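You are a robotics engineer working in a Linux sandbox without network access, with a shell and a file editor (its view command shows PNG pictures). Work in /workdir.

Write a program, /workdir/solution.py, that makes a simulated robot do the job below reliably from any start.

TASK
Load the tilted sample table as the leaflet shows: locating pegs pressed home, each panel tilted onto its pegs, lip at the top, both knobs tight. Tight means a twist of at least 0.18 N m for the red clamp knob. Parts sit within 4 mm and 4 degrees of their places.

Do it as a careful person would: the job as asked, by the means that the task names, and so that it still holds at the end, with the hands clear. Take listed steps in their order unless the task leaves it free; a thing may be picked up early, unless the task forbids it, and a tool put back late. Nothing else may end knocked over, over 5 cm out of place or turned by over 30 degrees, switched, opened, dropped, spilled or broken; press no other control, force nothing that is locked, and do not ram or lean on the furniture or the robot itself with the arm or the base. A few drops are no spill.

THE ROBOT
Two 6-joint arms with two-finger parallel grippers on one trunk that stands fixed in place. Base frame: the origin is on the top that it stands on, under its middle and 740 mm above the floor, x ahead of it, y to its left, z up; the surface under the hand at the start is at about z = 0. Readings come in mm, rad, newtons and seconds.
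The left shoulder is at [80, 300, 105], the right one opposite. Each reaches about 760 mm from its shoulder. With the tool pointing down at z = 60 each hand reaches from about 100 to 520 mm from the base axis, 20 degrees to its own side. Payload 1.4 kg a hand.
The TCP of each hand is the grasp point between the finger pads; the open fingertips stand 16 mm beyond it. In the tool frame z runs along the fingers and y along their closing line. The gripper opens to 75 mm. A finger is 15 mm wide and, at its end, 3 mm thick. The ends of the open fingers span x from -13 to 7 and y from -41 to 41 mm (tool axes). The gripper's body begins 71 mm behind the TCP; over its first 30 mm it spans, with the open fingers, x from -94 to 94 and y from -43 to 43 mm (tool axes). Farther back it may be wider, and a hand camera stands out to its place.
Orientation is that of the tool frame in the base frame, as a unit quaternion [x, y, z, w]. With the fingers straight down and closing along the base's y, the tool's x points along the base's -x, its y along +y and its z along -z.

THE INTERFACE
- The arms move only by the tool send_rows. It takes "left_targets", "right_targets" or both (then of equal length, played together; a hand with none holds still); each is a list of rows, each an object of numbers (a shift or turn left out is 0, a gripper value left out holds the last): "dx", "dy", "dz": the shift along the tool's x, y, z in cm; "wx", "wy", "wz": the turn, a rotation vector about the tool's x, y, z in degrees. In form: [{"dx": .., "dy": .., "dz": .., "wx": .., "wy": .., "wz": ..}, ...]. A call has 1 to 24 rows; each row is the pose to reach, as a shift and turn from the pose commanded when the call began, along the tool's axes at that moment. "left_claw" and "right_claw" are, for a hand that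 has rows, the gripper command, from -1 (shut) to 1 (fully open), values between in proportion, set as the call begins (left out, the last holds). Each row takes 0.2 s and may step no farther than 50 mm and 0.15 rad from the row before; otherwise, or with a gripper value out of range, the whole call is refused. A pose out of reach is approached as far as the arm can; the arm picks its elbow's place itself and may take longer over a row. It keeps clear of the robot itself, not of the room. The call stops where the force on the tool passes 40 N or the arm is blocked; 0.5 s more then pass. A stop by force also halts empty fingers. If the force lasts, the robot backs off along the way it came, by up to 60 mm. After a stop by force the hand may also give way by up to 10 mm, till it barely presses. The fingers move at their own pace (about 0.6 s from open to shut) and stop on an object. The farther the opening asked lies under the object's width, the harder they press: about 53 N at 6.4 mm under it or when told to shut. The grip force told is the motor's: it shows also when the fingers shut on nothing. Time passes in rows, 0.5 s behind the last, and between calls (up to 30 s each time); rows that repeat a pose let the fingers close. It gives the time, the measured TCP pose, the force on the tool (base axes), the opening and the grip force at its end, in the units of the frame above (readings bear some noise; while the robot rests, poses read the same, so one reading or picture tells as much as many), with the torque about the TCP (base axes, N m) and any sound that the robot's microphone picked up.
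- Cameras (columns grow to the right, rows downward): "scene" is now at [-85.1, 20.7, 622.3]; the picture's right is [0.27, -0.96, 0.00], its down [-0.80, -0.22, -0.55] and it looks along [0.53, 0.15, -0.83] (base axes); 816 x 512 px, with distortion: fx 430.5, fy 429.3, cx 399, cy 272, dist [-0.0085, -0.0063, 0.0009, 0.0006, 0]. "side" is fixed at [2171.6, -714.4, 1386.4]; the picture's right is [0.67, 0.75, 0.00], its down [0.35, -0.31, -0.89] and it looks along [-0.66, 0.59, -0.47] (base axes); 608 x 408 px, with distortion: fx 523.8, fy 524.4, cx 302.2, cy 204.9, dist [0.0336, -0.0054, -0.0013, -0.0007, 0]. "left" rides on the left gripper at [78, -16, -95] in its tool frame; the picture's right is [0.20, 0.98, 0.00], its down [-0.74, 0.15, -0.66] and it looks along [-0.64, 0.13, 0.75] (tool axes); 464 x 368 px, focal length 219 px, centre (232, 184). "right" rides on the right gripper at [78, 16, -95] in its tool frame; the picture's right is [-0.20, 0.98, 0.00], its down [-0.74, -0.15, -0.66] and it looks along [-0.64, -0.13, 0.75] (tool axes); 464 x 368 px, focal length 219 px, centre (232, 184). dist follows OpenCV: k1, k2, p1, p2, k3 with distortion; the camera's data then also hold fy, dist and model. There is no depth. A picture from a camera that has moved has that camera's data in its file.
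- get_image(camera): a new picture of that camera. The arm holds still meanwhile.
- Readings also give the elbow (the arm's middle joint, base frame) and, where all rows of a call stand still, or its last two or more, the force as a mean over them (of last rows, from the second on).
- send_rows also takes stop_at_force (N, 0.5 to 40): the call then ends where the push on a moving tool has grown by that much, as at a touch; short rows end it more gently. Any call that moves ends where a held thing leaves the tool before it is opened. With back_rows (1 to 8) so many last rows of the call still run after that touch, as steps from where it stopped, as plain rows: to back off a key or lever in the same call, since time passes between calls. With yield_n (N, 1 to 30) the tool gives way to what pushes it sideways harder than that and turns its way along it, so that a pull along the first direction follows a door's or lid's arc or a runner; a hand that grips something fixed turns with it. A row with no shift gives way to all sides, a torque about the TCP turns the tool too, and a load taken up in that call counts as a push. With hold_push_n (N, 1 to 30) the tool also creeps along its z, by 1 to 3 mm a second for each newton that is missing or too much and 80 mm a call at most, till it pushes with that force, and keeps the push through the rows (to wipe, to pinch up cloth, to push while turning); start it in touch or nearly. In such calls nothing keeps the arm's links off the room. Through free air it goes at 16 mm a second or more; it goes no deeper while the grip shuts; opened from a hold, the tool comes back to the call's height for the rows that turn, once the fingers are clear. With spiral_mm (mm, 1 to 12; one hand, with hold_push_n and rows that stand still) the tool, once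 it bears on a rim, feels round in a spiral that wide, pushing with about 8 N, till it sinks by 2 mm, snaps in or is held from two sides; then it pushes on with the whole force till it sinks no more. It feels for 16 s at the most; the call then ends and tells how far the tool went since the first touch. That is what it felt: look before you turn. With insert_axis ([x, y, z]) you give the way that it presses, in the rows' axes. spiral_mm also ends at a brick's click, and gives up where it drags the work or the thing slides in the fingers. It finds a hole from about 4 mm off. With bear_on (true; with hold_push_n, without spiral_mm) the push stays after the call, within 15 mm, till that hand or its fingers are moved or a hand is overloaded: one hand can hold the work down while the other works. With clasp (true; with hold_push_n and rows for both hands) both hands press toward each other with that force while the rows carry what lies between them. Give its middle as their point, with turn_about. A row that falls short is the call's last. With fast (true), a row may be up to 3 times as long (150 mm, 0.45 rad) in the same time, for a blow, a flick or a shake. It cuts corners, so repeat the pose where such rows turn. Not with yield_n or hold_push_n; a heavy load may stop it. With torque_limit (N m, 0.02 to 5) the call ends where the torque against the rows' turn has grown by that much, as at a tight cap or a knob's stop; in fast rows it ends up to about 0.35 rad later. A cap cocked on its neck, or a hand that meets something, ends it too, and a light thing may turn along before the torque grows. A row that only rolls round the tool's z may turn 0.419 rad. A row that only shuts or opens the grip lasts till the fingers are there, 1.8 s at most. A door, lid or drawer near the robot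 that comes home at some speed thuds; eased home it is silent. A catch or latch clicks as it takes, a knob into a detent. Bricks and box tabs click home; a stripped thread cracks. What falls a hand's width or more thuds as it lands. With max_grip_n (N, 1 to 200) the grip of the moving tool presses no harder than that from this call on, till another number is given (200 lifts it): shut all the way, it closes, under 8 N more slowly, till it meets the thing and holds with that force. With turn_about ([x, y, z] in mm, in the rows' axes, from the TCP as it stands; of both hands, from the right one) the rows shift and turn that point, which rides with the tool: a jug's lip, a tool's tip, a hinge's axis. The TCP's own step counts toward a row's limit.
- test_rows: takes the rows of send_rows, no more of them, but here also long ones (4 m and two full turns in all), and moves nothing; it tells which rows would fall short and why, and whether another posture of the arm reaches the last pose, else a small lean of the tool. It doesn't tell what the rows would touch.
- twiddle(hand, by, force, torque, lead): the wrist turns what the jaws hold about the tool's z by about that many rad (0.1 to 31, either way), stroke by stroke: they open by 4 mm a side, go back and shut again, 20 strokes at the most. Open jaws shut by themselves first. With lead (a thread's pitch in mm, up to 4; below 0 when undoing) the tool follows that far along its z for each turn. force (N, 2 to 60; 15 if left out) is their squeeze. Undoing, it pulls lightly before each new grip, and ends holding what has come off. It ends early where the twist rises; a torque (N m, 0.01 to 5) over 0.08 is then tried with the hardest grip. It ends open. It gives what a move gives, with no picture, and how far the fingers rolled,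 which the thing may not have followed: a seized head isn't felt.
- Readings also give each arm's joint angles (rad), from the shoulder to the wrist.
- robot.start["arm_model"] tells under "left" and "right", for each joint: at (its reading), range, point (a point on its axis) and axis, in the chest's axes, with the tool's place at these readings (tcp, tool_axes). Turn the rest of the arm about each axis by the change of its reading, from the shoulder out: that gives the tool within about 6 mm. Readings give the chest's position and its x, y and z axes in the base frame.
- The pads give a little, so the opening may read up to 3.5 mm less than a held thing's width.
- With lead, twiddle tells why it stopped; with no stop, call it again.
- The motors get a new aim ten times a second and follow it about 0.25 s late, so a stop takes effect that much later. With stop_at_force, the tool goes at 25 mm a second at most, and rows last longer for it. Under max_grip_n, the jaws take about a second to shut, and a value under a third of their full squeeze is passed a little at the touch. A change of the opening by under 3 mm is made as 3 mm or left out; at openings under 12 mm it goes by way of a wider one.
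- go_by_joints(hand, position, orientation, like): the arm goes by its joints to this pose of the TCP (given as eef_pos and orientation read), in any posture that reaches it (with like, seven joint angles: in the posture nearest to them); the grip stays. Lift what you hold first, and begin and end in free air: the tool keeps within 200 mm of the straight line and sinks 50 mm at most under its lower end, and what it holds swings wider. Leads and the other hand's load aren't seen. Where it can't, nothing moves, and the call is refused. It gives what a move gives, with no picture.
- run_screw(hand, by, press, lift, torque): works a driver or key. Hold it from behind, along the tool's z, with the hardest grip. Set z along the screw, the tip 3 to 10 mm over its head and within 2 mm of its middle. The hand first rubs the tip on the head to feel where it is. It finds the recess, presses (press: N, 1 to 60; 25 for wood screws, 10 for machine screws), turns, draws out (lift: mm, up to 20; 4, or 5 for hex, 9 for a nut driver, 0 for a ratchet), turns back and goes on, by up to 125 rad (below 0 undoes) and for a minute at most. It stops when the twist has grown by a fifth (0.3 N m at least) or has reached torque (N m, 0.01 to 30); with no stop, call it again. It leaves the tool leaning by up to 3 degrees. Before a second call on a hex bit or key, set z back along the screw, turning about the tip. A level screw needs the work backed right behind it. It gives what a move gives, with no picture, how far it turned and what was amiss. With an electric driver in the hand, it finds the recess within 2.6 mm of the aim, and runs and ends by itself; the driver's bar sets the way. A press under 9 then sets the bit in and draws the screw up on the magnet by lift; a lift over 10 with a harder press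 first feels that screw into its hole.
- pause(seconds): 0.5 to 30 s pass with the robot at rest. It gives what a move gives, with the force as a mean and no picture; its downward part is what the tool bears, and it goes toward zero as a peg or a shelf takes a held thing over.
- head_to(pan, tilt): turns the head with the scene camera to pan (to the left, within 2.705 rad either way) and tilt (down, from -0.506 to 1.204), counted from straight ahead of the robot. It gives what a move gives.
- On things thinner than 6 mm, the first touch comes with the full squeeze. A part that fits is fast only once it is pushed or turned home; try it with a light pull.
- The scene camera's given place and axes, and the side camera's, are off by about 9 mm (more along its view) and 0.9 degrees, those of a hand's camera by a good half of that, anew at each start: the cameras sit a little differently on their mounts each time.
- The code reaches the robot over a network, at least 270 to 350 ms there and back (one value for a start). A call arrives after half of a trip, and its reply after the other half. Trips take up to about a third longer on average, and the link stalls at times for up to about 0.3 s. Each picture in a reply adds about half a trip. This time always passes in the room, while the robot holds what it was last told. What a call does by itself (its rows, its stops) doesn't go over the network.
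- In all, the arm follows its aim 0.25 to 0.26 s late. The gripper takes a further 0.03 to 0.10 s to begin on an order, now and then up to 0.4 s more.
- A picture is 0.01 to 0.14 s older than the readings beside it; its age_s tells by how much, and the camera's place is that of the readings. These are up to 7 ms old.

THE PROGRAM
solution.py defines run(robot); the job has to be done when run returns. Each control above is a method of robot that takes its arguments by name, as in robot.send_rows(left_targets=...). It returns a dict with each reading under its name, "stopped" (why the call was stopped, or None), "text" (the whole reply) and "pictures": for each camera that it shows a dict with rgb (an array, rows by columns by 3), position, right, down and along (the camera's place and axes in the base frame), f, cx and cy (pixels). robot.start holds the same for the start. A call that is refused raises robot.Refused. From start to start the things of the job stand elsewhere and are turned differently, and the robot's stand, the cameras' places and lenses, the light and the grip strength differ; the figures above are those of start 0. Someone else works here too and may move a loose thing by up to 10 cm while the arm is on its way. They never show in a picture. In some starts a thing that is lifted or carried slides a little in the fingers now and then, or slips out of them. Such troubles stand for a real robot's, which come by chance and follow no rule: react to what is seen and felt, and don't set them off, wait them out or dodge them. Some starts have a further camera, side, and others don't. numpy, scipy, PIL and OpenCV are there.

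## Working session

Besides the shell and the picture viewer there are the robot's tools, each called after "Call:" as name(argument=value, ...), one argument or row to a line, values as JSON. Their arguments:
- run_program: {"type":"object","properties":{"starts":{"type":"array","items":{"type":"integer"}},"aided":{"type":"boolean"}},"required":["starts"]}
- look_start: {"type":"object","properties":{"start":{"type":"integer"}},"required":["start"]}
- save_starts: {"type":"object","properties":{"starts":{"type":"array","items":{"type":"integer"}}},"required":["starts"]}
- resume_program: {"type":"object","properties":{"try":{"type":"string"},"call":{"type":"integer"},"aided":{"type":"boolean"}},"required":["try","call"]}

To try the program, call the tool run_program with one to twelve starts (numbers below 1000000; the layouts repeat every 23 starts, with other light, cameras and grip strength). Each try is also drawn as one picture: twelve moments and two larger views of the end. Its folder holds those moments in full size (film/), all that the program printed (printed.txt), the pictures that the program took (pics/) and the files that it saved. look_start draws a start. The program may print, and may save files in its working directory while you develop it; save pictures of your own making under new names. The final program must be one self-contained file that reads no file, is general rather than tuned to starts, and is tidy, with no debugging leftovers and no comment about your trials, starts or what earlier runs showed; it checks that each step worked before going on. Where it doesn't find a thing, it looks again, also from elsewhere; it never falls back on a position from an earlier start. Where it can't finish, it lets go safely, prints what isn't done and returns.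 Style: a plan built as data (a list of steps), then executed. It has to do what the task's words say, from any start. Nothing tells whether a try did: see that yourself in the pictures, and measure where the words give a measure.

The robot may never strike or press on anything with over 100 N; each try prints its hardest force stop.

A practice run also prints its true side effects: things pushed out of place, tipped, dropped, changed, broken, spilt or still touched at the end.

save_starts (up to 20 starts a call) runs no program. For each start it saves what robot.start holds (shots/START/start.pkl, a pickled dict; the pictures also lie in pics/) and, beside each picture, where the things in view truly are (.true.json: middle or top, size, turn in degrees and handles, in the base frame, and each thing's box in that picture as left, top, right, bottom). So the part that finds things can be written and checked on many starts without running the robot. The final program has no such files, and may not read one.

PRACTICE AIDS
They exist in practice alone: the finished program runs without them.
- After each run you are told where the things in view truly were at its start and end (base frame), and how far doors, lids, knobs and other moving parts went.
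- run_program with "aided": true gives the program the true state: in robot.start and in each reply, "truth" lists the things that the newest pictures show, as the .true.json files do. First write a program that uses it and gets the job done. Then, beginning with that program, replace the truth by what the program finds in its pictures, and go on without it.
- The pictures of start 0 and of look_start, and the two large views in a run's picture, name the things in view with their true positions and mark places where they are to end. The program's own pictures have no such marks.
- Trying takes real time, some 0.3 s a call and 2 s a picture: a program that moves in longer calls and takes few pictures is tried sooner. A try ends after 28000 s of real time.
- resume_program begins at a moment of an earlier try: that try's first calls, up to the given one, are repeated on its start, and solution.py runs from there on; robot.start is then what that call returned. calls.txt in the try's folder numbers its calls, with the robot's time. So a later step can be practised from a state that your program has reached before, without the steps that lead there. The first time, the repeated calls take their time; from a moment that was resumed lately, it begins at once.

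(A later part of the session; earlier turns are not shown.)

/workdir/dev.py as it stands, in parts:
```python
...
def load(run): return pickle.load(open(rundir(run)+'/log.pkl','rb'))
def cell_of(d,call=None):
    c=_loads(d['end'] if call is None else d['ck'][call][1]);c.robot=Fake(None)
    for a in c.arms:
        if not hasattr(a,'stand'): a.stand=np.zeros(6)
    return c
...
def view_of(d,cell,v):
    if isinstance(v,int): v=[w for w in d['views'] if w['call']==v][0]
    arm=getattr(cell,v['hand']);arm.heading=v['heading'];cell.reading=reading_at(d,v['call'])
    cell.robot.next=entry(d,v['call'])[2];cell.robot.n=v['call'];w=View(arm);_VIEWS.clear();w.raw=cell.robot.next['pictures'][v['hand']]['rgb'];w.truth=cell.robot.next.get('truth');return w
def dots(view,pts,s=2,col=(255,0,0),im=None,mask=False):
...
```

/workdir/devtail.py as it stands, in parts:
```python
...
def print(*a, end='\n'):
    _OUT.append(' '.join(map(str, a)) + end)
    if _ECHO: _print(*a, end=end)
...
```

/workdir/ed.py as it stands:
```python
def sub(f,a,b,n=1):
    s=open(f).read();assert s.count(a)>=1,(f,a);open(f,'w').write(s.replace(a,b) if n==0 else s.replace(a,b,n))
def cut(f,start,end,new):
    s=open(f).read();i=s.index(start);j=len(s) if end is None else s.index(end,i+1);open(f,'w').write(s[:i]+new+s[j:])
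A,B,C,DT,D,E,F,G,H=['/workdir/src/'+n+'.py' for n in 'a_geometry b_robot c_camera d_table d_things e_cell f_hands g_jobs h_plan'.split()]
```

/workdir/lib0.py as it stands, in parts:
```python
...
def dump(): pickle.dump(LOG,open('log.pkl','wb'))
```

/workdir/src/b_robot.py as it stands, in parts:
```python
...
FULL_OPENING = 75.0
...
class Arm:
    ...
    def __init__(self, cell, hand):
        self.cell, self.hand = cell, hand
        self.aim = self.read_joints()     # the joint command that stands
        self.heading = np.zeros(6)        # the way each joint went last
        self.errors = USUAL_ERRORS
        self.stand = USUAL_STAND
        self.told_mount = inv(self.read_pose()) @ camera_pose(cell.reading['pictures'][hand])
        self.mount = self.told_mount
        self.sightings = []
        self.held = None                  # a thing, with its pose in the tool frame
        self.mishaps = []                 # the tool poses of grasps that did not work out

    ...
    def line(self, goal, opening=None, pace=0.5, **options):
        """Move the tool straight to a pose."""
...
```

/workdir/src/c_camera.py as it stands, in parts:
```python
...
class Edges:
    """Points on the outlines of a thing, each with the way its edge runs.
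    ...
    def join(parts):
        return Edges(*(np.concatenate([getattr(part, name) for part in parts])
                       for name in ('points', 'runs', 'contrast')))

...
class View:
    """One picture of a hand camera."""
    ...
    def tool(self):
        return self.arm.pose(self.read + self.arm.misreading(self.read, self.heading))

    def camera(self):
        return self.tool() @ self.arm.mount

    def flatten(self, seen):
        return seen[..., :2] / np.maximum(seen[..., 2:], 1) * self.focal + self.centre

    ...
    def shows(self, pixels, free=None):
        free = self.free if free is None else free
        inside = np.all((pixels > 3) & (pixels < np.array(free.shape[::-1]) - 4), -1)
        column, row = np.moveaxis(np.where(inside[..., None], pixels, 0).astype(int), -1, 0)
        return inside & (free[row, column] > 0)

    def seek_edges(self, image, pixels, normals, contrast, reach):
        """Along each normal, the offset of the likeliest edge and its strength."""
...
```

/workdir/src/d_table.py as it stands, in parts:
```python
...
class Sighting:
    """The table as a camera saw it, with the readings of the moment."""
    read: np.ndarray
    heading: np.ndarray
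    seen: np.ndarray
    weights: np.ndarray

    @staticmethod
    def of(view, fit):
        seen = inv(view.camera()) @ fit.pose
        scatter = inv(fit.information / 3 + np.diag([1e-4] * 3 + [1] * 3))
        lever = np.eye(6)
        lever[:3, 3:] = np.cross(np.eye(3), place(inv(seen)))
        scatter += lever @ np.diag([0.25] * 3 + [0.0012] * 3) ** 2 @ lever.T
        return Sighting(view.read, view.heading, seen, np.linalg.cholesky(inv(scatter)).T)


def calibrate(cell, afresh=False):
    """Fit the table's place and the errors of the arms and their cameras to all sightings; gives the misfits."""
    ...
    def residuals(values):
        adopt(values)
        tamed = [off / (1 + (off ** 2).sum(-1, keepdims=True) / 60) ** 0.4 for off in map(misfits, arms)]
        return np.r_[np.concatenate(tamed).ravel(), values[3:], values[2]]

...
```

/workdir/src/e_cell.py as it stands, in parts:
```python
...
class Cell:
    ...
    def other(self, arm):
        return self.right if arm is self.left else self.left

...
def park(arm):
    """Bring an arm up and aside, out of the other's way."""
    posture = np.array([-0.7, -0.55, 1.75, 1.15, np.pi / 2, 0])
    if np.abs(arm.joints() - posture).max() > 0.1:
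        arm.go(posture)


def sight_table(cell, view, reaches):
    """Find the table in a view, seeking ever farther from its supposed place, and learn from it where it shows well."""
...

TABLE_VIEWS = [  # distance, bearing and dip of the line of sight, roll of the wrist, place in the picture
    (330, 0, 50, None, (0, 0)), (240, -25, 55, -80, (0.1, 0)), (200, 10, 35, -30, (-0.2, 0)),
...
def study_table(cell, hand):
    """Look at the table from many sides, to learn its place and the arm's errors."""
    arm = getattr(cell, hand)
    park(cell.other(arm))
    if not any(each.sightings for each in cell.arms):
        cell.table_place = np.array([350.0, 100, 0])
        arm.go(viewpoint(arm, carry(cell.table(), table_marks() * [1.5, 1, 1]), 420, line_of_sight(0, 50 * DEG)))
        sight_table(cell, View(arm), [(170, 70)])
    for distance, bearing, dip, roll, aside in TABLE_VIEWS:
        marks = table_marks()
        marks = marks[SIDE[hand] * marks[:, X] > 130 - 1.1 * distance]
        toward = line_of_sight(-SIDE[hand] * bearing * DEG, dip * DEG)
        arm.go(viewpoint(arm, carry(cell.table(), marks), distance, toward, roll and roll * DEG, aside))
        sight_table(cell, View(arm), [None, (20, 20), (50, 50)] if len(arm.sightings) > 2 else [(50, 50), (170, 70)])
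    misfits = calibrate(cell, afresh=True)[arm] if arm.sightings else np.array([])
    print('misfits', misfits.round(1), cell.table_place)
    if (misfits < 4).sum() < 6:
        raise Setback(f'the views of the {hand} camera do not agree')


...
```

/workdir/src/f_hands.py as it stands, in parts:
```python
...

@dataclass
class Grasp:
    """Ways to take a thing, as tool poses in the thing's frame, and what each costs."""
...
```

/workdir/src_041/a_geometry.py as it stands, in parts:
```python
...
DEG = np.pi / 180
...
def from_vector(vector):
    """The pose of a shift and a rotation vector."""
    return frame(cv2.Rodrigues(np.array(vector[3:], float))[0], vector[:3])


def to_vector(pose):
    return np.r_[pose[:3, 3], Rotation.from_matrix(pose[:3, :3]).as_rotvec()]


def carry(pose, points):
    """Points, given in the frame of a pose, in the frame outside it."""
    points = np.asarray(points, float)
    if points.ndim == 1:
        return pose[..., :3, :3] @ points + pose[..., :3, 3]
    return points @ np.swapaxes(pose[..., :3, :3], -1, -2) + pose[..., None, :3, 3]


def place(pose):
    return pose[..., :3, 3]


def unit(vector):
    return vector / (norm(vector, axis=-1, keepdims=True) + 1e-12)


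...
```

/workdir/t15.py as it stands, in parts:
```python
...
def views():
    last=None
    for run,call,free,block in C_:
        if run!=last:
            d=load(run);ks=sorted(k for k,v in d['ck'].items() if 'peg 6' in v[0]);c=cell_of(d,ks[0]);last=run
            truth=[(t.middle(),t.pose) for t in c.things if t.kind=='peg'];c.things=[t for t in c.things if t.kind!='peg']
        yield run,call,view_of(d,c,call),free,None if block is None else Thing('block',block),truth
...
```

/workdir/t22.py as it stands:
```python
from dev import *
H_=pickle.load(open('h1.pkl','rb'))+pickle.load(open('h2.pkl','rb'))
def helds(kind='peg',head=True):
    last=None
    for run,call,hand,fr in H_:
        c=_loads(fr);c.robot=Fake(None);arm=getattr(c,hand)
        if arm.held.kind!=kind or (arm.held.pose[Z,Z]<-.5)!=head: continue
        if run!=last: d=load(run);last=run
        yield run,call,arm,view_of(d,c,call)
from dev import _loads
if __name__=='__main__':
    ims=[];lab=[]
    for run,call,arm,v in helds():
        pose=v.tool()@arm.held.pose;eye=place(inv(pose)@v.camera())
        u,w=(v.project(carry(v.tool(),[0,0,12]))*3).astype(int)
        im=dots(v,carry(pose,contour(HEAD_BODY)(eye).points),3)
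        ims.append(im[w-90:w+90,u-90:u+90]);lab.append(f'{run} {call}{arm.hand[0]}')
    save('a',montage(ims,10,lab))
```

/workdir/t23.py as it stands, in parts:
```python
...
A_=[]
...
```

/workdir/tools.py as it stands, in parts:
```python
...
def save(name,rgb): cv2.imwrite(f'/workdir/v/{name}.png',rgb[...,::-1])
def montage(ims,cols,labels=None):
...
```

View /workdir/v/a.png

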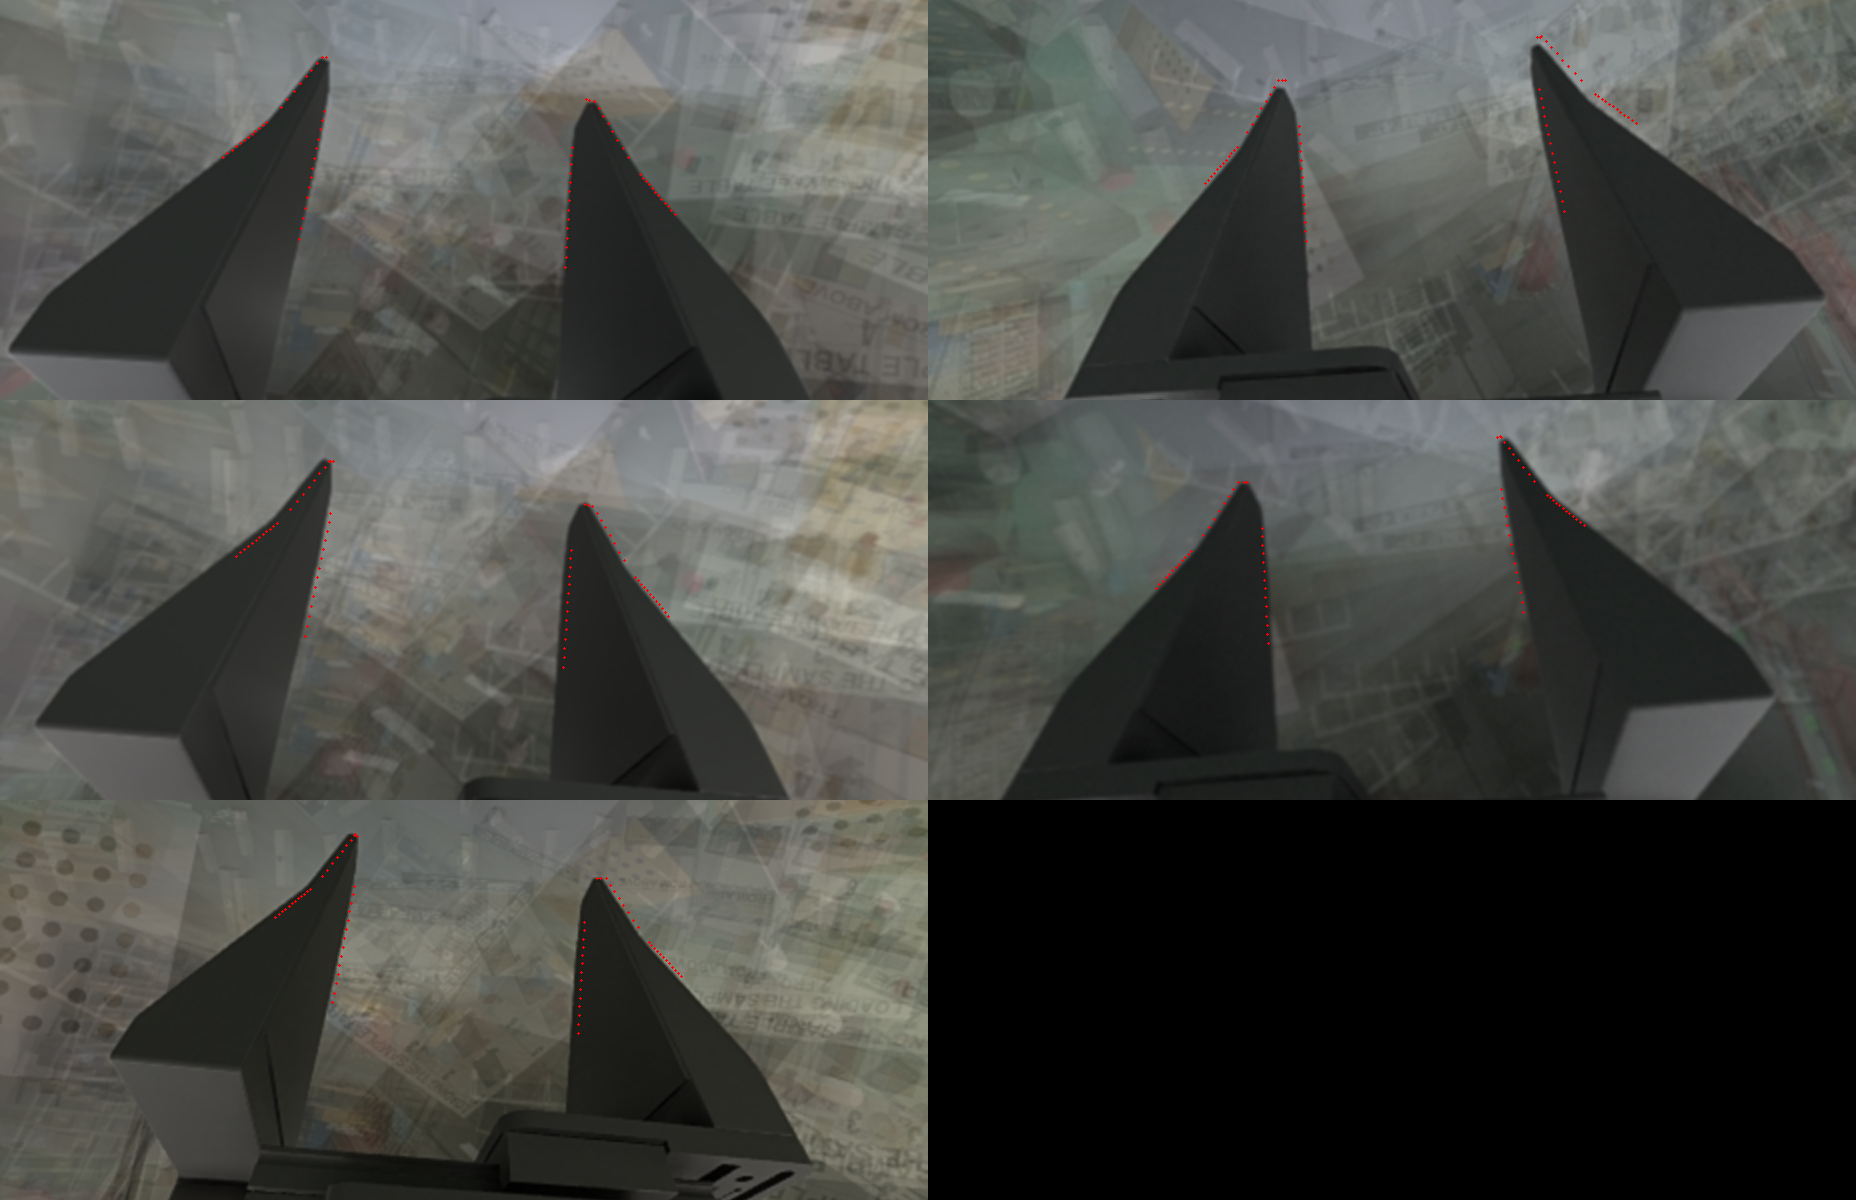

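```bash
cd /workdir && export OMP_NUM_THREADS=1 && cat > t24.py <<'E'
from t23 import *
from scipy.optimize import least_squares
def model(p,h=37.5):
    back=[(p[0],0,10),(p[1],0,-38)]
    front=[(p[2],p[3],14),(p[4],p[5],p[6]),(p[7],p[8],-55)]
    out=[]
    for s in (-1,1):
        P=lambda q:np.array([q[0],s*(h+q[1]),q[2]])
        for a,b,n in ((back[1],back[0],14),(front[0],front[1],8),(front[1],front[2],12)):
            out.append(Edges.line(*(P(a),P(b))[::s],n,1))
        out.append(Edges.line(*[(p[9],s*(h+o),16) for o in (0.2,1.2)][::s],2,1))
    return Edges.join(out)
p=np.array([-6,-41,9.3,0.1,8.6,5.9,-14.6,10.9,20.3,5.5]);p00=p.copy()
N=len(A_);dl=np.zeros((N,6));sd=np.array([2,2,2,.005,.005,.005])
def pix(v,e,d): 
    M=inv(v.arm.mount@from_vector(d));q=v.flatten(carry(M,e.points));r=unit(v.flatten(carry(M,e.points+.1*e.runs))-q);return q,np.c_[-r[:,1],r[:,0]]
for reach in (7,5,3,2,2):
    e=model(p);obs=[]
    for k,(run,hand,v) in enumerate(A_):
        q,n=pix(v,e,dl[k]);o,s=v.seek_edges(v.rgb,q,n,e.contrast,reach);ok=(s>3)&v.shows(q,np.ones_like(v.free))
        obs.append((q+n*o[:,None],n,ok))
    def res(x):
        e=model(x[:len(p)]);D=x[len(p):].reshape(N,6)*sd;r=[]
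        for k,(run,hand,v) in enumerate(A_):
            q,_=pix(v,e,D[k]);f,n,ok=obs[k];m=((f-q)*n).sum(-1)*ok;r.append(m/np.sqrt(1+(m/(reach*.3))**2)/.5)
        return np.r_[np.concatenate(r),x[len(p):],(x[:len(p)]-p00)/8]
    r=least_squares(res,np.r_[p,(dl/sd).ravel()],max_nfev=8);p=r.x[:len(p)];dl=r.x[len(p):].reshape(N,6)*sd
    print(reach,p,np.std(r.fun[:N*72])*.5)
pickle.dump(p,open('fp2.pkl','wb'))
for k,(run,hand,v) in enumerate(A_):
    M=v.arm.mount@from_vector(dl[k])@inv(v.arm.mount)
    print(run,hand,(to_vector(M)*[1,1,1,57,57,57]).round(1),obs[k][2].sum(),np.std(r.fun[k*72:k*72+72]).round(2)*.5)
print((r.fun[:N*72].reshape(N,72).mean(0)*.5).round(1))
ims=[]
for k in (0,1,14,15):
    run,hand,v=A_[k];v.arm.mount=v.arm.mount@from_vector(dl[k]);v.raw=v.rgb.astype(np.uint8);ims.append(dots(v,carry(v.tool(),model(p).points),2)[250:650])
save('a',montage(ims,2))
E
time python3 t24.py
```

```text
7 [-21.99 -49.71  15.33  -5.62   5.31  10.87 -14.96   6.81  25.54   6.53] 0.6903292538664426
5 [-22.27 -50.24  18.45  -8.7    6.34   9.8  -13.44   6.54  26.2    7.04] 0.5420762312621347
3 [-21.12 -49.77  19.17  -9.4    9.12   7.54 -14.89   5.63  27.06   6.88] 0.30009454273054986
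2 [-19.8  -50.13  21.41 -11.15   7.72   7.62 -11.42   7.93  24.87   7.15] 0.17895694823549166
2 [-18.81 -50.39  13.25  -3.87   7.17  10.47 -17.24   8.14  24.76   7.25] 0.16715780365313035
43_13 left [ 2.5 -1.6  0.8  0.1  0.1  0. ] 11 0.135
43_13 right [-0.4  1.1 -0.8 -0.  -0.1 -0.1] 18 0.165
43_15 left [-1.4 -1.3 -0.8  0.  -0.   0.1] 12 0.19
43_15 right [ 0.9  0.9 -0.6 -0.   0.  -0. ] 7 0.095
43_17 left [-0.3 -0.8 -3.   0.   0.   0. ] 30 0.26
43_17 right [ 1.   2.2 -1.3  0.1 -0.1 -0.1] 19 0.195
43_18 left [-0.7 -0.2 -1.3  0.3 -0.2 -0.2] 23 0.17
43_18 right [ 0.8  0.9  0.6 -0.2  0.1  0. ] 17 0.165
43_20 left [ 2.3 -1.   0.5  0.   0.1  0. ] 4 0.09
43_20 right [-1.2 -0.9 -0.3  0.  -0.   0. ] 8 0.14
43_21 left [ 1.  -0.3  1.3 -0.1  0.1  0. ] 10 0.16
43_21 right [-0.5  1.6  0.4  0.1 -0.1 -0.1] 19 0.195
43_24 left [ 0.6 -1.1  0.1  0.   0.1  0.1] 15 0.15
43_24 right [-0.8  0.3  1.8 -0.   0.1 -0.1] 22 0.185
43_27 left [ 0.4 -2.4 -1.9  0.  -0.1  0.1] 9 0.11
43_27 right [-1.7  0.2 -0.  -0.1 -0.  -0. ] 8 0.14
43_29 left [-1.2 -1.  -2.3  0.1 -0.1  0. ] 16 0.155
43_29 right [-0.1  1.   0.  -0.   0.  -0. ] 11 0.14
43_31 left [-1.4  0.3  0.3 -0.  -0.  -0. ] 21 0.21
43_31 right [ 0.2  1.9  2.7 -0.1 -0.  -0. ] 21 0.195
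43_32 left [-0.6  0.8  0.9  0.1  0.  -0.1] 11 0.14
43_32 right [ 0.9  1.   0.6 -0.   0.  -0. ] 9 0.14
43_35 left [-0.7  0.8  0.5 -0.1 -0.1 -0. ] 27 0.165
43_35 right [ 1.4  0.   1.4 -0.1  0.1  0. ] 23 0.205
[-0.  -0.  -0.   0.  -0.  -0.  -0.1 -0.1  0.   0.  -0.   0.   0.  -0.   0.   0.   0.   0.  -0.  -0.   0.  -0.   0.   0.  -0.1 -0.  -0.  -0.  -0.   0.   0.  -0.  -0.   0.  -0.1  0.  -0.  -0.  -0.
 -0.1  0.  -0.1 -0.1 -0.  -0.1 -0.1  0.  -0.1 -0.  -0.1 -0.   0.1 -0.  -0.   0.  -0.  -0.   0.  -0.  -0.1  0.  -0.1 -0.1  0.   0.  -0.  -0.  -0.   0.  -0.   0.1 -0. ]
real	0m11.748s
user	0m11.504s
sys	0m0.172s
```

View /workdir/v/a.png

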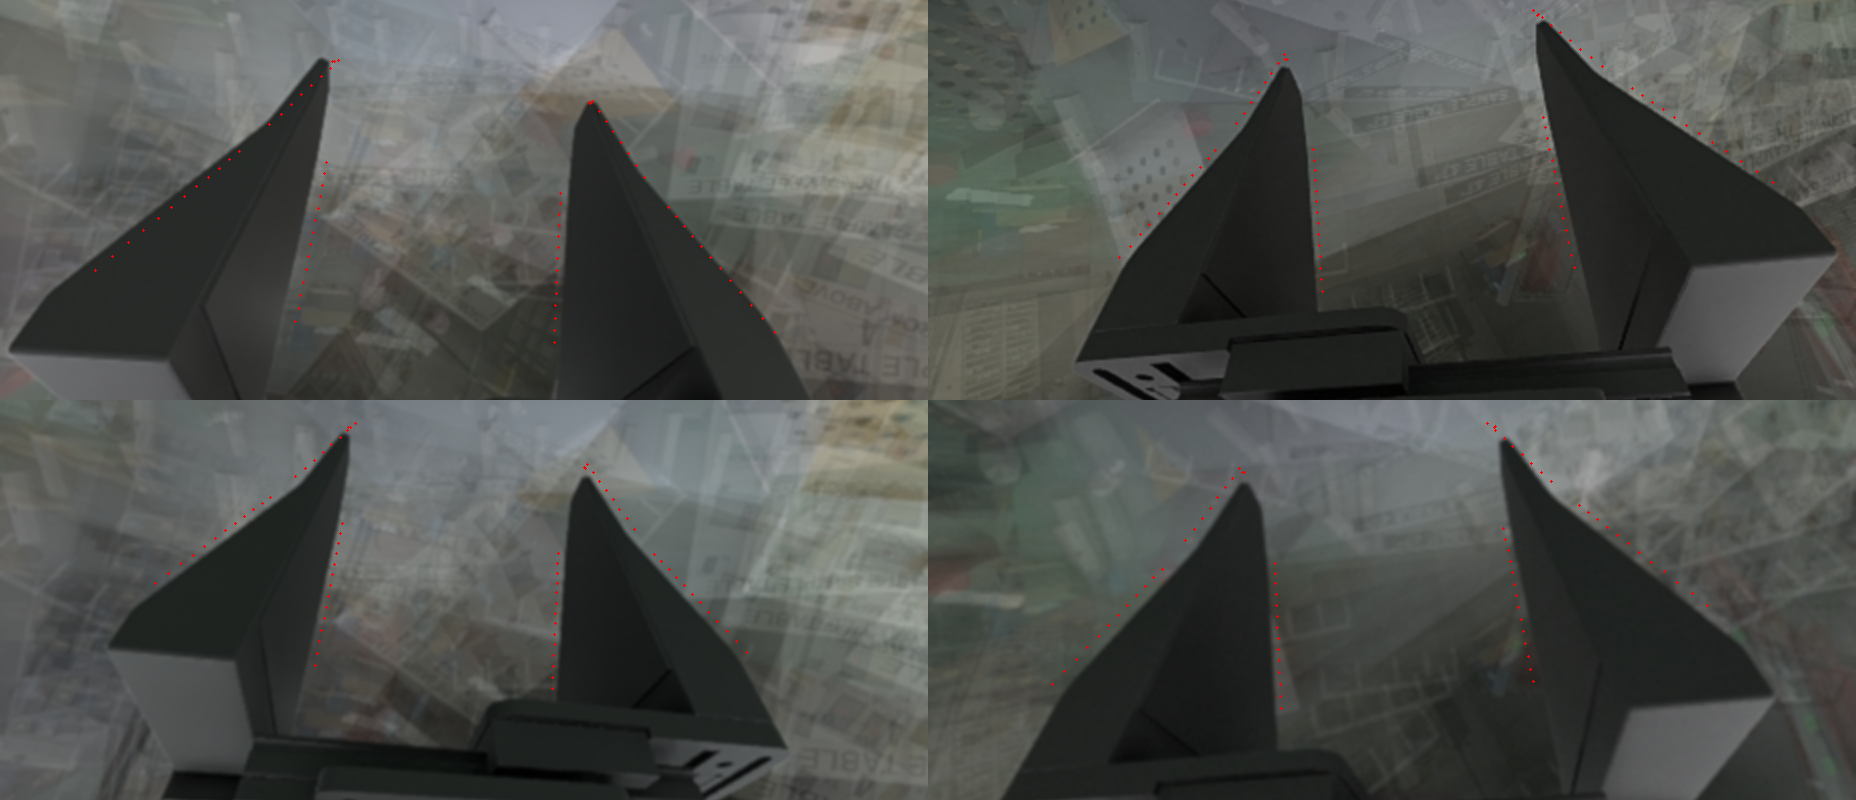

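```bash
cd /workdir && export OMP_NUM_THREADS=1 && sed -i 's/\[::s\]/[::-s]/g' t24.py && time python3 t24.py
```

```text
7 [ -9.86 -42.54   6.77   2.2    8.8    6.16 -16.11  10.75  20.35   4.53] 0.2915498302519483
5 [-10.08 -42.49   7.01   2.12   8.7    6.07 -15.6   10.45  20.67   4.52] 0.2056412662400149
3 [ -9.98 -42.57   7.07   2.06   8.54   6.15 -15.46  10.02  21.11   4.5 ] 0.18893961014499985
2 [ -9.8  -42.84   7.1    2.02   8.25   6.32 -15.17   9.34  21.81   4.44] 0.17342155774604523
2 [ -9.78 -42.86   7.08   2.04   8.26   6.31 -15.18   9.36  21.79   4.44] 0.17380932663263834
43_13 left [-0.6 -0.2  1.   0.1  0.2 -0.1] 72 0.2
43_13 right [-0.1  1.  -0.7 -0.2  0.   0.2] 72 0.155
43_15 left [-0.   0.9  0.3  0.2 -0.  -0.1] 72 0.16
43_15 right [ 0.  -1.   0.9 -0.3  0.1  0.2] 71 0.215
43_17 left [-0.5  0.7 -0.4  0.2 -0.  -0.2] 72 0.185
43_17 right [ 1.3  1.3  1.4 -0.2  0.1  0. ] 72 0.155
43_18 left [-0.7  0.6 -0.9  0.2 -0.  -0.1] 72 0.16
43_18 right [ 1.   0.3  0.4 -0.3 -0.1  0.2] 71 0.175
43_20 left [-0.7  0.1 -0.3  0.1 -0.1 -0.1] 72 0.155
43_20 right [ 1.1  0.6  0.2 -0.5  0.1  0.3] 71 0.175
43_21 left [-0.6  1.4  0.1  0.1  0.  -0.1] 72 0.165
43_21 right [ 1.   1.   0.9 -0.2 -0.  -0. ] 72 0.165
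43_24 left [ 0.1 -0.6 -0.3  0.3  0.  -0.3] 71 0.175
43_24 right [-0.4  0.3  0.6 -0.3 -0.  -0. ] 72 0.16
43_27 left [ 0.9 -2.  -1.1  0.3 -0.1 -0.2] 72 0.195
43_27 right [-0.9 -0.8  2.  -0.1  0.1  0. ] 69 0.17
43_29 left [-1.2  0.1 -1.3  0.2 -0.1 -0.1] 72 0.18
43_29 right [ 0.2  0.8  0.4 -0.1  0.  -0. ] 72 0.155
43_31 left [-1.5  0.3 -0.8  0.1 -0.2 -0.1] 72 0.19
43_31 right [ 0.6  1.4  1.2 -0.1 -0.  -0.1] 72 0.17
43_32 left [-0.   1.1 -0.7  0.2 -0.1 -0.2] 72 0.19
43_32 right [ 1.4  0.1  1.1 -0.2  0.1  0. ] 70 0.155
43_35 left [-0.3  1.2 -0.8 -0.1  0.1 -0. ] 72 0.17
43_35 right [ 1.4 -0.2  0.4 -0.2  0.   0.2] 72 0.16
[-0.2 -0.2 -0.2 -0.2 -0.1 -0.1 -0.  -0.   0.   0.1  0.1  0.2  0.1 -0.1  0.   0.   0.  -0.  -0.  -0.  -0.  -0.  -0.   0.  -0.   0.   0.   0.   0.   0.   0.   0.   0.  -0.2 -0.1  0.1 -0.1  0.1  0.2
  0.1  0.1  0.1  0.  -0.  -0.  -0.1 -0.1 -0.2 -0.1 -0.1  0.   0.   0.   0.   0.   0.  -0.  -0.  -0.1  0.1  0.   0.   0.   0.  -0.   0.  -0.  -0.  -0.   0.   0.  -0.1]
real	0m11.122s
user	0m10.917s
sys	0m0.136s
```

View /workdir/v/a.png

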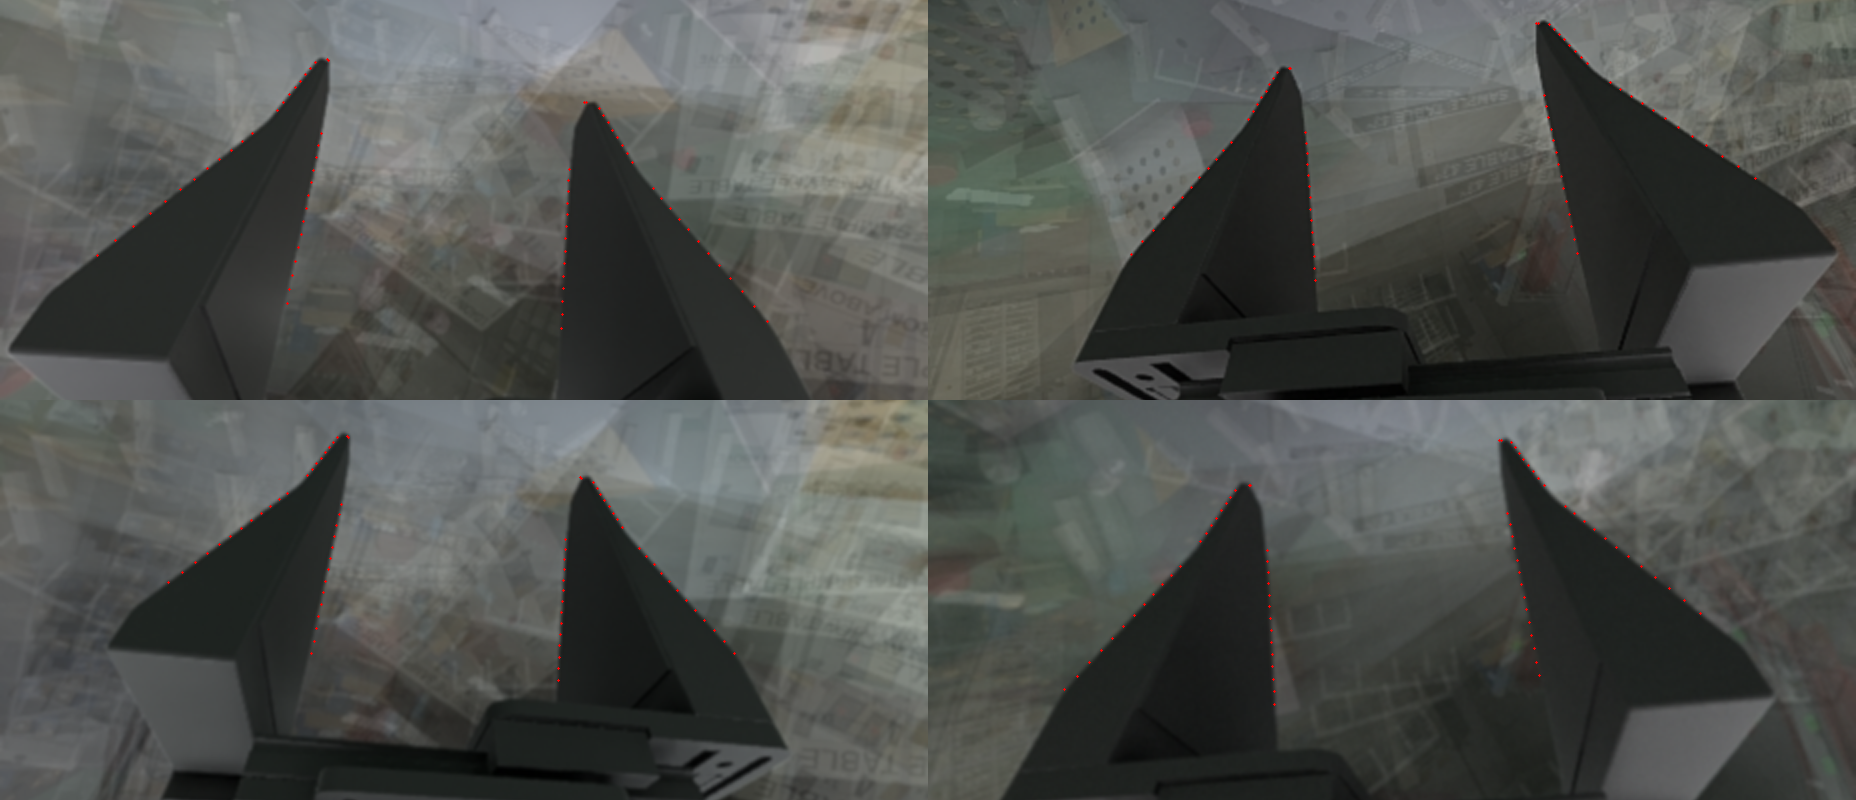

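```bash
cd /workdir && export OMP_NUM_THREADS=1 && cp -r src src_043 && python3 - <<'E'
from ed import *
sub(C,'''@dataclass
class Fit:''','''def finger_edges(eye):
    """The outline of the fully open fingers."""
    lines = [([-43, 0, -38], [-10, 0, 10], 14), ([4.4, 0.2, 16], [4.4, 1.2, 16], 2),
             ([7.1, 2, 14], [8.3, 6.3, -15.2], 8), ([8.3, 6.3, -15.2], [9.4, 21.8, -55], 12)]
    return Edges.join([Edges.line(*((np.array([start, end]) + [0, FULL_OPENING / 2, 0]) * [1, side, 1])[::-side], count, 1)
                       for side in (-1, 1) for start, end, count in lines])


@dataclass
class Fit:''')
sub(B,'''        self.sightings = []
''','''        self.sightings = []               # of the table
        self.fingers = None               # the sighting of its own fingers
''')
sub(DT,'''    """The table as a camera saw it, with the readings of the moment."""''','''    """A thing as a camera saw it, with the readings of the moment."""''')
sub(DT,'''        return np.r_[np.concatenate(tamed).ravel(), values[3:], values[2]]''','''        tamed += [[arm.fingers.weights @ to_vector(inv(arm.mount @ arm.fingers.seen))] for arm in arms if arm.fingers]
        return np.r_[np.concatenate(tamed).ravel(), values[3:], values[2]]''')
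sub(E,'''TABLE_VIEWS = [''','''def sight_fingers(views):
    """Find the fingers in the mean of several views, in which all else is blurred."""
    view = views[-1]
    fit = view.fit(finger_edges, view.tool(), [4, 4, 4, 0.01, 0.01, 0.01], (10, 7, 5, 3, 2, 2),
                   np.mean([each.rgb for each in views], 0), np.ones_like(view.free))
    print('fingers', fit.agreeing, to_vector(inv(view.tool()) @ fit.pose)[:3].round(1))
    if fit.share > 0.8:
        view.arm.fingers = Sighting.of(view, fit)


TABLE_VIEWS = [''')
sub(E,'''    arm = getattr(cell, hand)
    park(cell.other(arm))
    if not any''','''    arm, views = getattr(cell, hand), []
    park(cell.other(arm))
    if not any''')
sub(E,'''roll and roll * DEG, aside))
        sight_table(cell, View(arm), [None, (20, 20), (50, 50)] if len(arm.sightings) > 2 else [(50, 50), (170, 70)])
''','''roll and roll * DEG, aside), FULL_OPENING)
        views.append(View(arm))
        sight_table(cell, views[-1], [None, (20, 20), (50, 50)] if len(arm.sightings) > 2 else [(50, 50), (170, 70)])
    sight_fingers(views)
''')
sub('dev.py',"        if not hasattr(a,'stand')","        if not hasattr(a,'fingers'): a.fingers=None\n        if not hasattr(a,'stand')")
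E
cat > t25.py <<'E'
from dev import *
import dev
out={}
for f in sorted(glob.glob('runs/043_*')):
    run='43_'+f.split('start')[1];d=load(run);c=cell_of(d)
    ks=[k for k,v in sorted(d['ck'].items())];t0=c.table_place.copy();old=[a.mount for a in c.arms];m0=calibrate(c)
    for hand,(a,b) in (('left',ks[0:2]),('right',ks[2:4])):
        sight_fingers([view_of(d,c,v) for v in d['views'] if a<v['call']<=b])
    m=calibrate(c,True)
    print(run,t0.round(2),c.table_place.round(2),[(np.sqrt(np.mean(m0[a]**2)).round(2),np.sqrt(np.mean(m[a]**2)).round(2)) for a in c.arms],[to_vector(a.mount@a.fingers.seen)[:3].round(1) for a in c.arms])
    out[run]=(c.table_place,[(a.errors,a.stand,a.mount) for a in c.arms])
pickle.dump(out,open('cal43.pkl','wb'))
E
time python3 t25.py 2>&1 | sed 's/np.float64//g'
```

```text
fingers 69 [ 0.6  0.2 -1.2]
fingers 71 [ 0.2 -1.1  0.6]
43_13 [376.06 152.24  -0.  ] [376.38 152.16  -0.  ] [((1.16), (1.17)), ((1.01), (1.02))] [array([ 0.3,  0.1, -0.7]), array([ 0. , -0.4,  0.3])]
fingers 72 [ 0.1 -0.9 -0.5]
fingers 68 [ 0.  1. -1.]
43_15 [377.69 153.64   0.  ] [377.18 153.47   0.  ] [((1.1), (1.18)), ((1.04), (1.15))] [array([ 0.1, -0.3, -0.5]), array([ 0.2,  0.2, -1. ])]
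fingers 72 [ 0.6 -0.6  0.2]
fingers 72 [-1.2 -1.3 -1.6]
43_17 [379.86 145.56  -0.  ] [380.47 146.51  -0.  ] [((0.97), (1.04)), ((1.18), (1.32))] [array([ 0.3, -0.1, -0.1]), array([-0.5, -0.3, -0.1])]
fingers 72 [ 0.8 -0.6  0.7]
fingers 72 [-0.9 -0.4 -0.6]
43_18 [335.11  99.92   0.  ] [334.81 100.38   0.  ] [((1.21), (1.29)), ((2.03), (1.98))] [array([ 0.3, -0.1,  0.1]), array([-0.3, -0.1, -0.1])]
fingers 72 [ 0.8 -0.1  0. ]
fingers 69 [-1.1 -0.5 -0.3]
43_20 [372.83  99.73  -0.  ] [372.8  100.11  -0.  ] [((1.08), (1.11)), ((1.31), (1.34))] [array([ 0.4,  0. , -0.1]), array([-0.6, -0.3,  0.2])]
fingers 72 [ 0.6 -1.4 -0.2]
fingers 72 [-1. -1. -1.]
43_21 [390.27 143.85  -0.01] [390.43 144.22  -0.01] [((0.88), (1.0)), ((0.98), (1.18))] [array([ 0.3, -0.4, -0.3]), array([-0.5, -0.2, -0. ])]
fingers 70 [0.  0.6 0. ]
fingers 72 [ 0.5 -0.4 -0.7]
43_24 [388.4  151.81   0.  ] [388.6  151.84   0.  ] [((1.0), (1.0)), ((0.93), (0.97))] [array([0. , 0.3, 0. ]), array([ 0.2, -0.1, -0.4])]
fingers 70 [-0.8  2.1  0.9]
fingers 68 [ 0.9  0.8 -2.1]
43_27 [396.11 149.07  -0.  ] [396.4  149.27  -0.  ] [((1.12), (1.3)), ((0.96), (1.11))] [array([-0.2,  0.7,  0.8]), array([ 0.6,  0.2, -1.4])]
fingers 72 [ 1.3 -0.1  1.1]
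fingers 72 [-0.2 -0.9 -0.5]
43_29 [346.01  98.74  -0.01] [345.95  99.28  -0.01] [((1.8), (1.89)), ((0.93), (1.03))] [array([0.5, 0.1, 0.2]), array([-0.1, -0.2,  0.1])]
fingers 70 [ 1.6 -0.3  0.5]
fingers 72 [-0.5 -1.4 -1.4]
43_31 [387.98  99.97  -0.  ] [388.34 100.81  -0.  ] [((0.88), (1.05)), ((1.25), (1.44))] [array([ 0.7,  0. , -0.1]), array([-0.2, -0.3, -0.2])]
fingers 71 [ 0.1 -1.1  0.5]
fingers 70 [-1.3 -0.1 -1.2]
43_32 [381.22  52.67   0.01] [380.93  53.09   0.01] [((1.31), (1.44)), ((1.12), (1.25))] [array([ 0.1, -0.3,  0. ]), array([-0.5,  0. , -0.2])]
fingers 72 [ 0.3 -1.2  0.7]
fingers 72 [-1.4  0.2 -0.6]
43_35 [387.94  50.32   0.  ] [387.36  50.79   0.  ] [((0.89), (1.03)), ((1.09), (1.25))] [array([ 0.1, -0.4,  0.1]), array([-0.5,  0.1, -0.1])]
real	0m16.765s
user	0m16.329s
sys	0m0.205s
```

```bash
cd /workdir && export OMP_NUM_THREADS=1 && python3 - <<'E'
from ed import *
sub(B,'''        self.fingers = None               # the sighting of its own fingers
''','''        self.seen_tcp = None              # where its camera sees the TCP
''')
sub(DT,'''    """A thing as a camera saw it, with the readings of the moment."""''','''    """The table as a camera saw it, with the readings of the moment."""''')
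sub(DT,'''        tamed += [[arm.fingers.weights @ to_vector(inv(arm.mount @ arm.fingers.seen))] for arm in arms if arm.fingers]
        return np.r_[np.concatenate(tamed).ravel(), values[3:], values[2]]''','''        fingers = [carry(arm.mount, arm.seen_tcp) / [0.25, 0.15, 0.3] for arm in arms if arm.seen_tcp is not None]
        return np.concatenate([np.concatenate(tamed).ravel(), *fingers, values[2:]])''')
sub(E,'''        view.arm.fingers = Sighting.of(view, fit)''','''        view.arm.seen_tcp = place(inv(view.camera()) @ fit.pose)''')
sub('dev.py',"'fingers'): a.fingers=None","'seen_tcp'): a.seen_tcp=None")
sub('t25.py',"to_vector(a.mount@a.fingers.seen)[:3]","carry(a.mount,a.seen_tcp)")
E
time python3 t25.py 2>&1 | sed 's/np.float64//g' | grep -v fingers
```

```text
43_13 [376.06 152.24  -0.  ] [376.59 152.11  -0.  ] [((1.16), (1.23)), ((1.01), (1.06))] [array([ 0.1,  0. , -0.1]), array([ 0.1, -0.1,  0.1])]
43_15 [377.69 153.64   0.  ] [377.61 153.78   0.  ] [((1.1), (1.19)), ((1.04), (1.19))] [array([ 0. , -0.1, -0.1]), array([ 0. ,  0.1, -0.1])]
43_17 [379.86 145.56  -0.  ] [380.59 146.66  -0.  ] [((0.97), (1.03)), ((1.18), (1.39))] [array([ 0.1, -0.1,  0. ]), array([-0.3, -0.1, -0.1])]
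43_18 [335.11  99.92   0.  ] [334.88 100.5    0.  ] [((1.21), (1.29)), ((2.03), (2.03))] [array([ 0.2, -0. ,  0.1]), array([-0.2, -0. , -0.1])]
43_20 [372.83  99.73  -0.  ] [372.8  100.15  -0.  ] [((1.08), (1.14)), ((1.31), (1.41))] [array([ 0.2, -0. ,  0. ]), array([-0.3, -0. , -0. ])]
43_21 [390.27 143.85  -0.01] [390.5  144.2   -0.01] [((0.88), (1.03)), ((0.98), (1.25))] [array([ 0.1, -0.1, -0. ]), array([-0.3, -0.1, -0.1])]
43_24 [388.4  151.81   0.  ] [388.76 151.94   0.  ] [((1.0), (1.05)), ((0.93), (1.02))] [array([0. , 0.1, 0. ]), array([ 0.1, -0. , -0.1])]
43_27 [396.11 149.07  -0.  ] [396.64 149.72  -0.  ] [((1.12), (1.47)), ((0.96), (1.33))] [array([-0. ,  0.1,  0.1]), array([ 0.1,  0.1, -0.2])]
43_29 [346.01  98.74  -0.01] [345.93  99.34  -0.  ] [((1.8), (1.91)), ((0.93), (1.05))] [array([ 0.3, -0. ,  0.2]), array([-0. , -0.1, -0. ])]
43_31 [387.98  99.97  -0.  ] [388.42 100.89  -0.  ] [((0.88), (1.19)), ((1.25), (1.45))] [array([ 0.4, -0. ,  0.1]), array([-0.1, -0.1, -0.1])]
43_32 [381.22  52.67   0.01] [380.98  53.25   0.01] [((1.31), (1.4)), ((1.12), (1.31))] [array([ 0.1, -0.1,  0.1]), array([-0.3,  0. , -0.1])]
43_35 [387.94  50.32   0.  ] [387.35  50.91   0.  ] [((0.89), (1.05)), ((1.09), (1.3))] [array([ 0.1, -0.1,  0.1]), array([-0.3,  0. , -0.1])]
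real	0m16.281s
user	0m15.835s
sys	0m0.170s
```

```bash
cd /workdir && export OMP_NUM_THREADS=1 && python3 - <<'E'
from ed import *
sub('t22.py',"        if run!=last: d=load(run);last=run\n","        if run!=last: d=load(run);last=run\n        c.table_place=CAL[run][0]\n        for a,(e,s,m) in zip(c.arms,CAL[run][1]): a.errors,a.stand,a.mount=e,s,m\n")
sub('t22.py',"def helds","CAL=pickle.load(open('cal43.pkl','rb'))\ndef helds")
E
python3 t22.py
```

```text
(no output)
```

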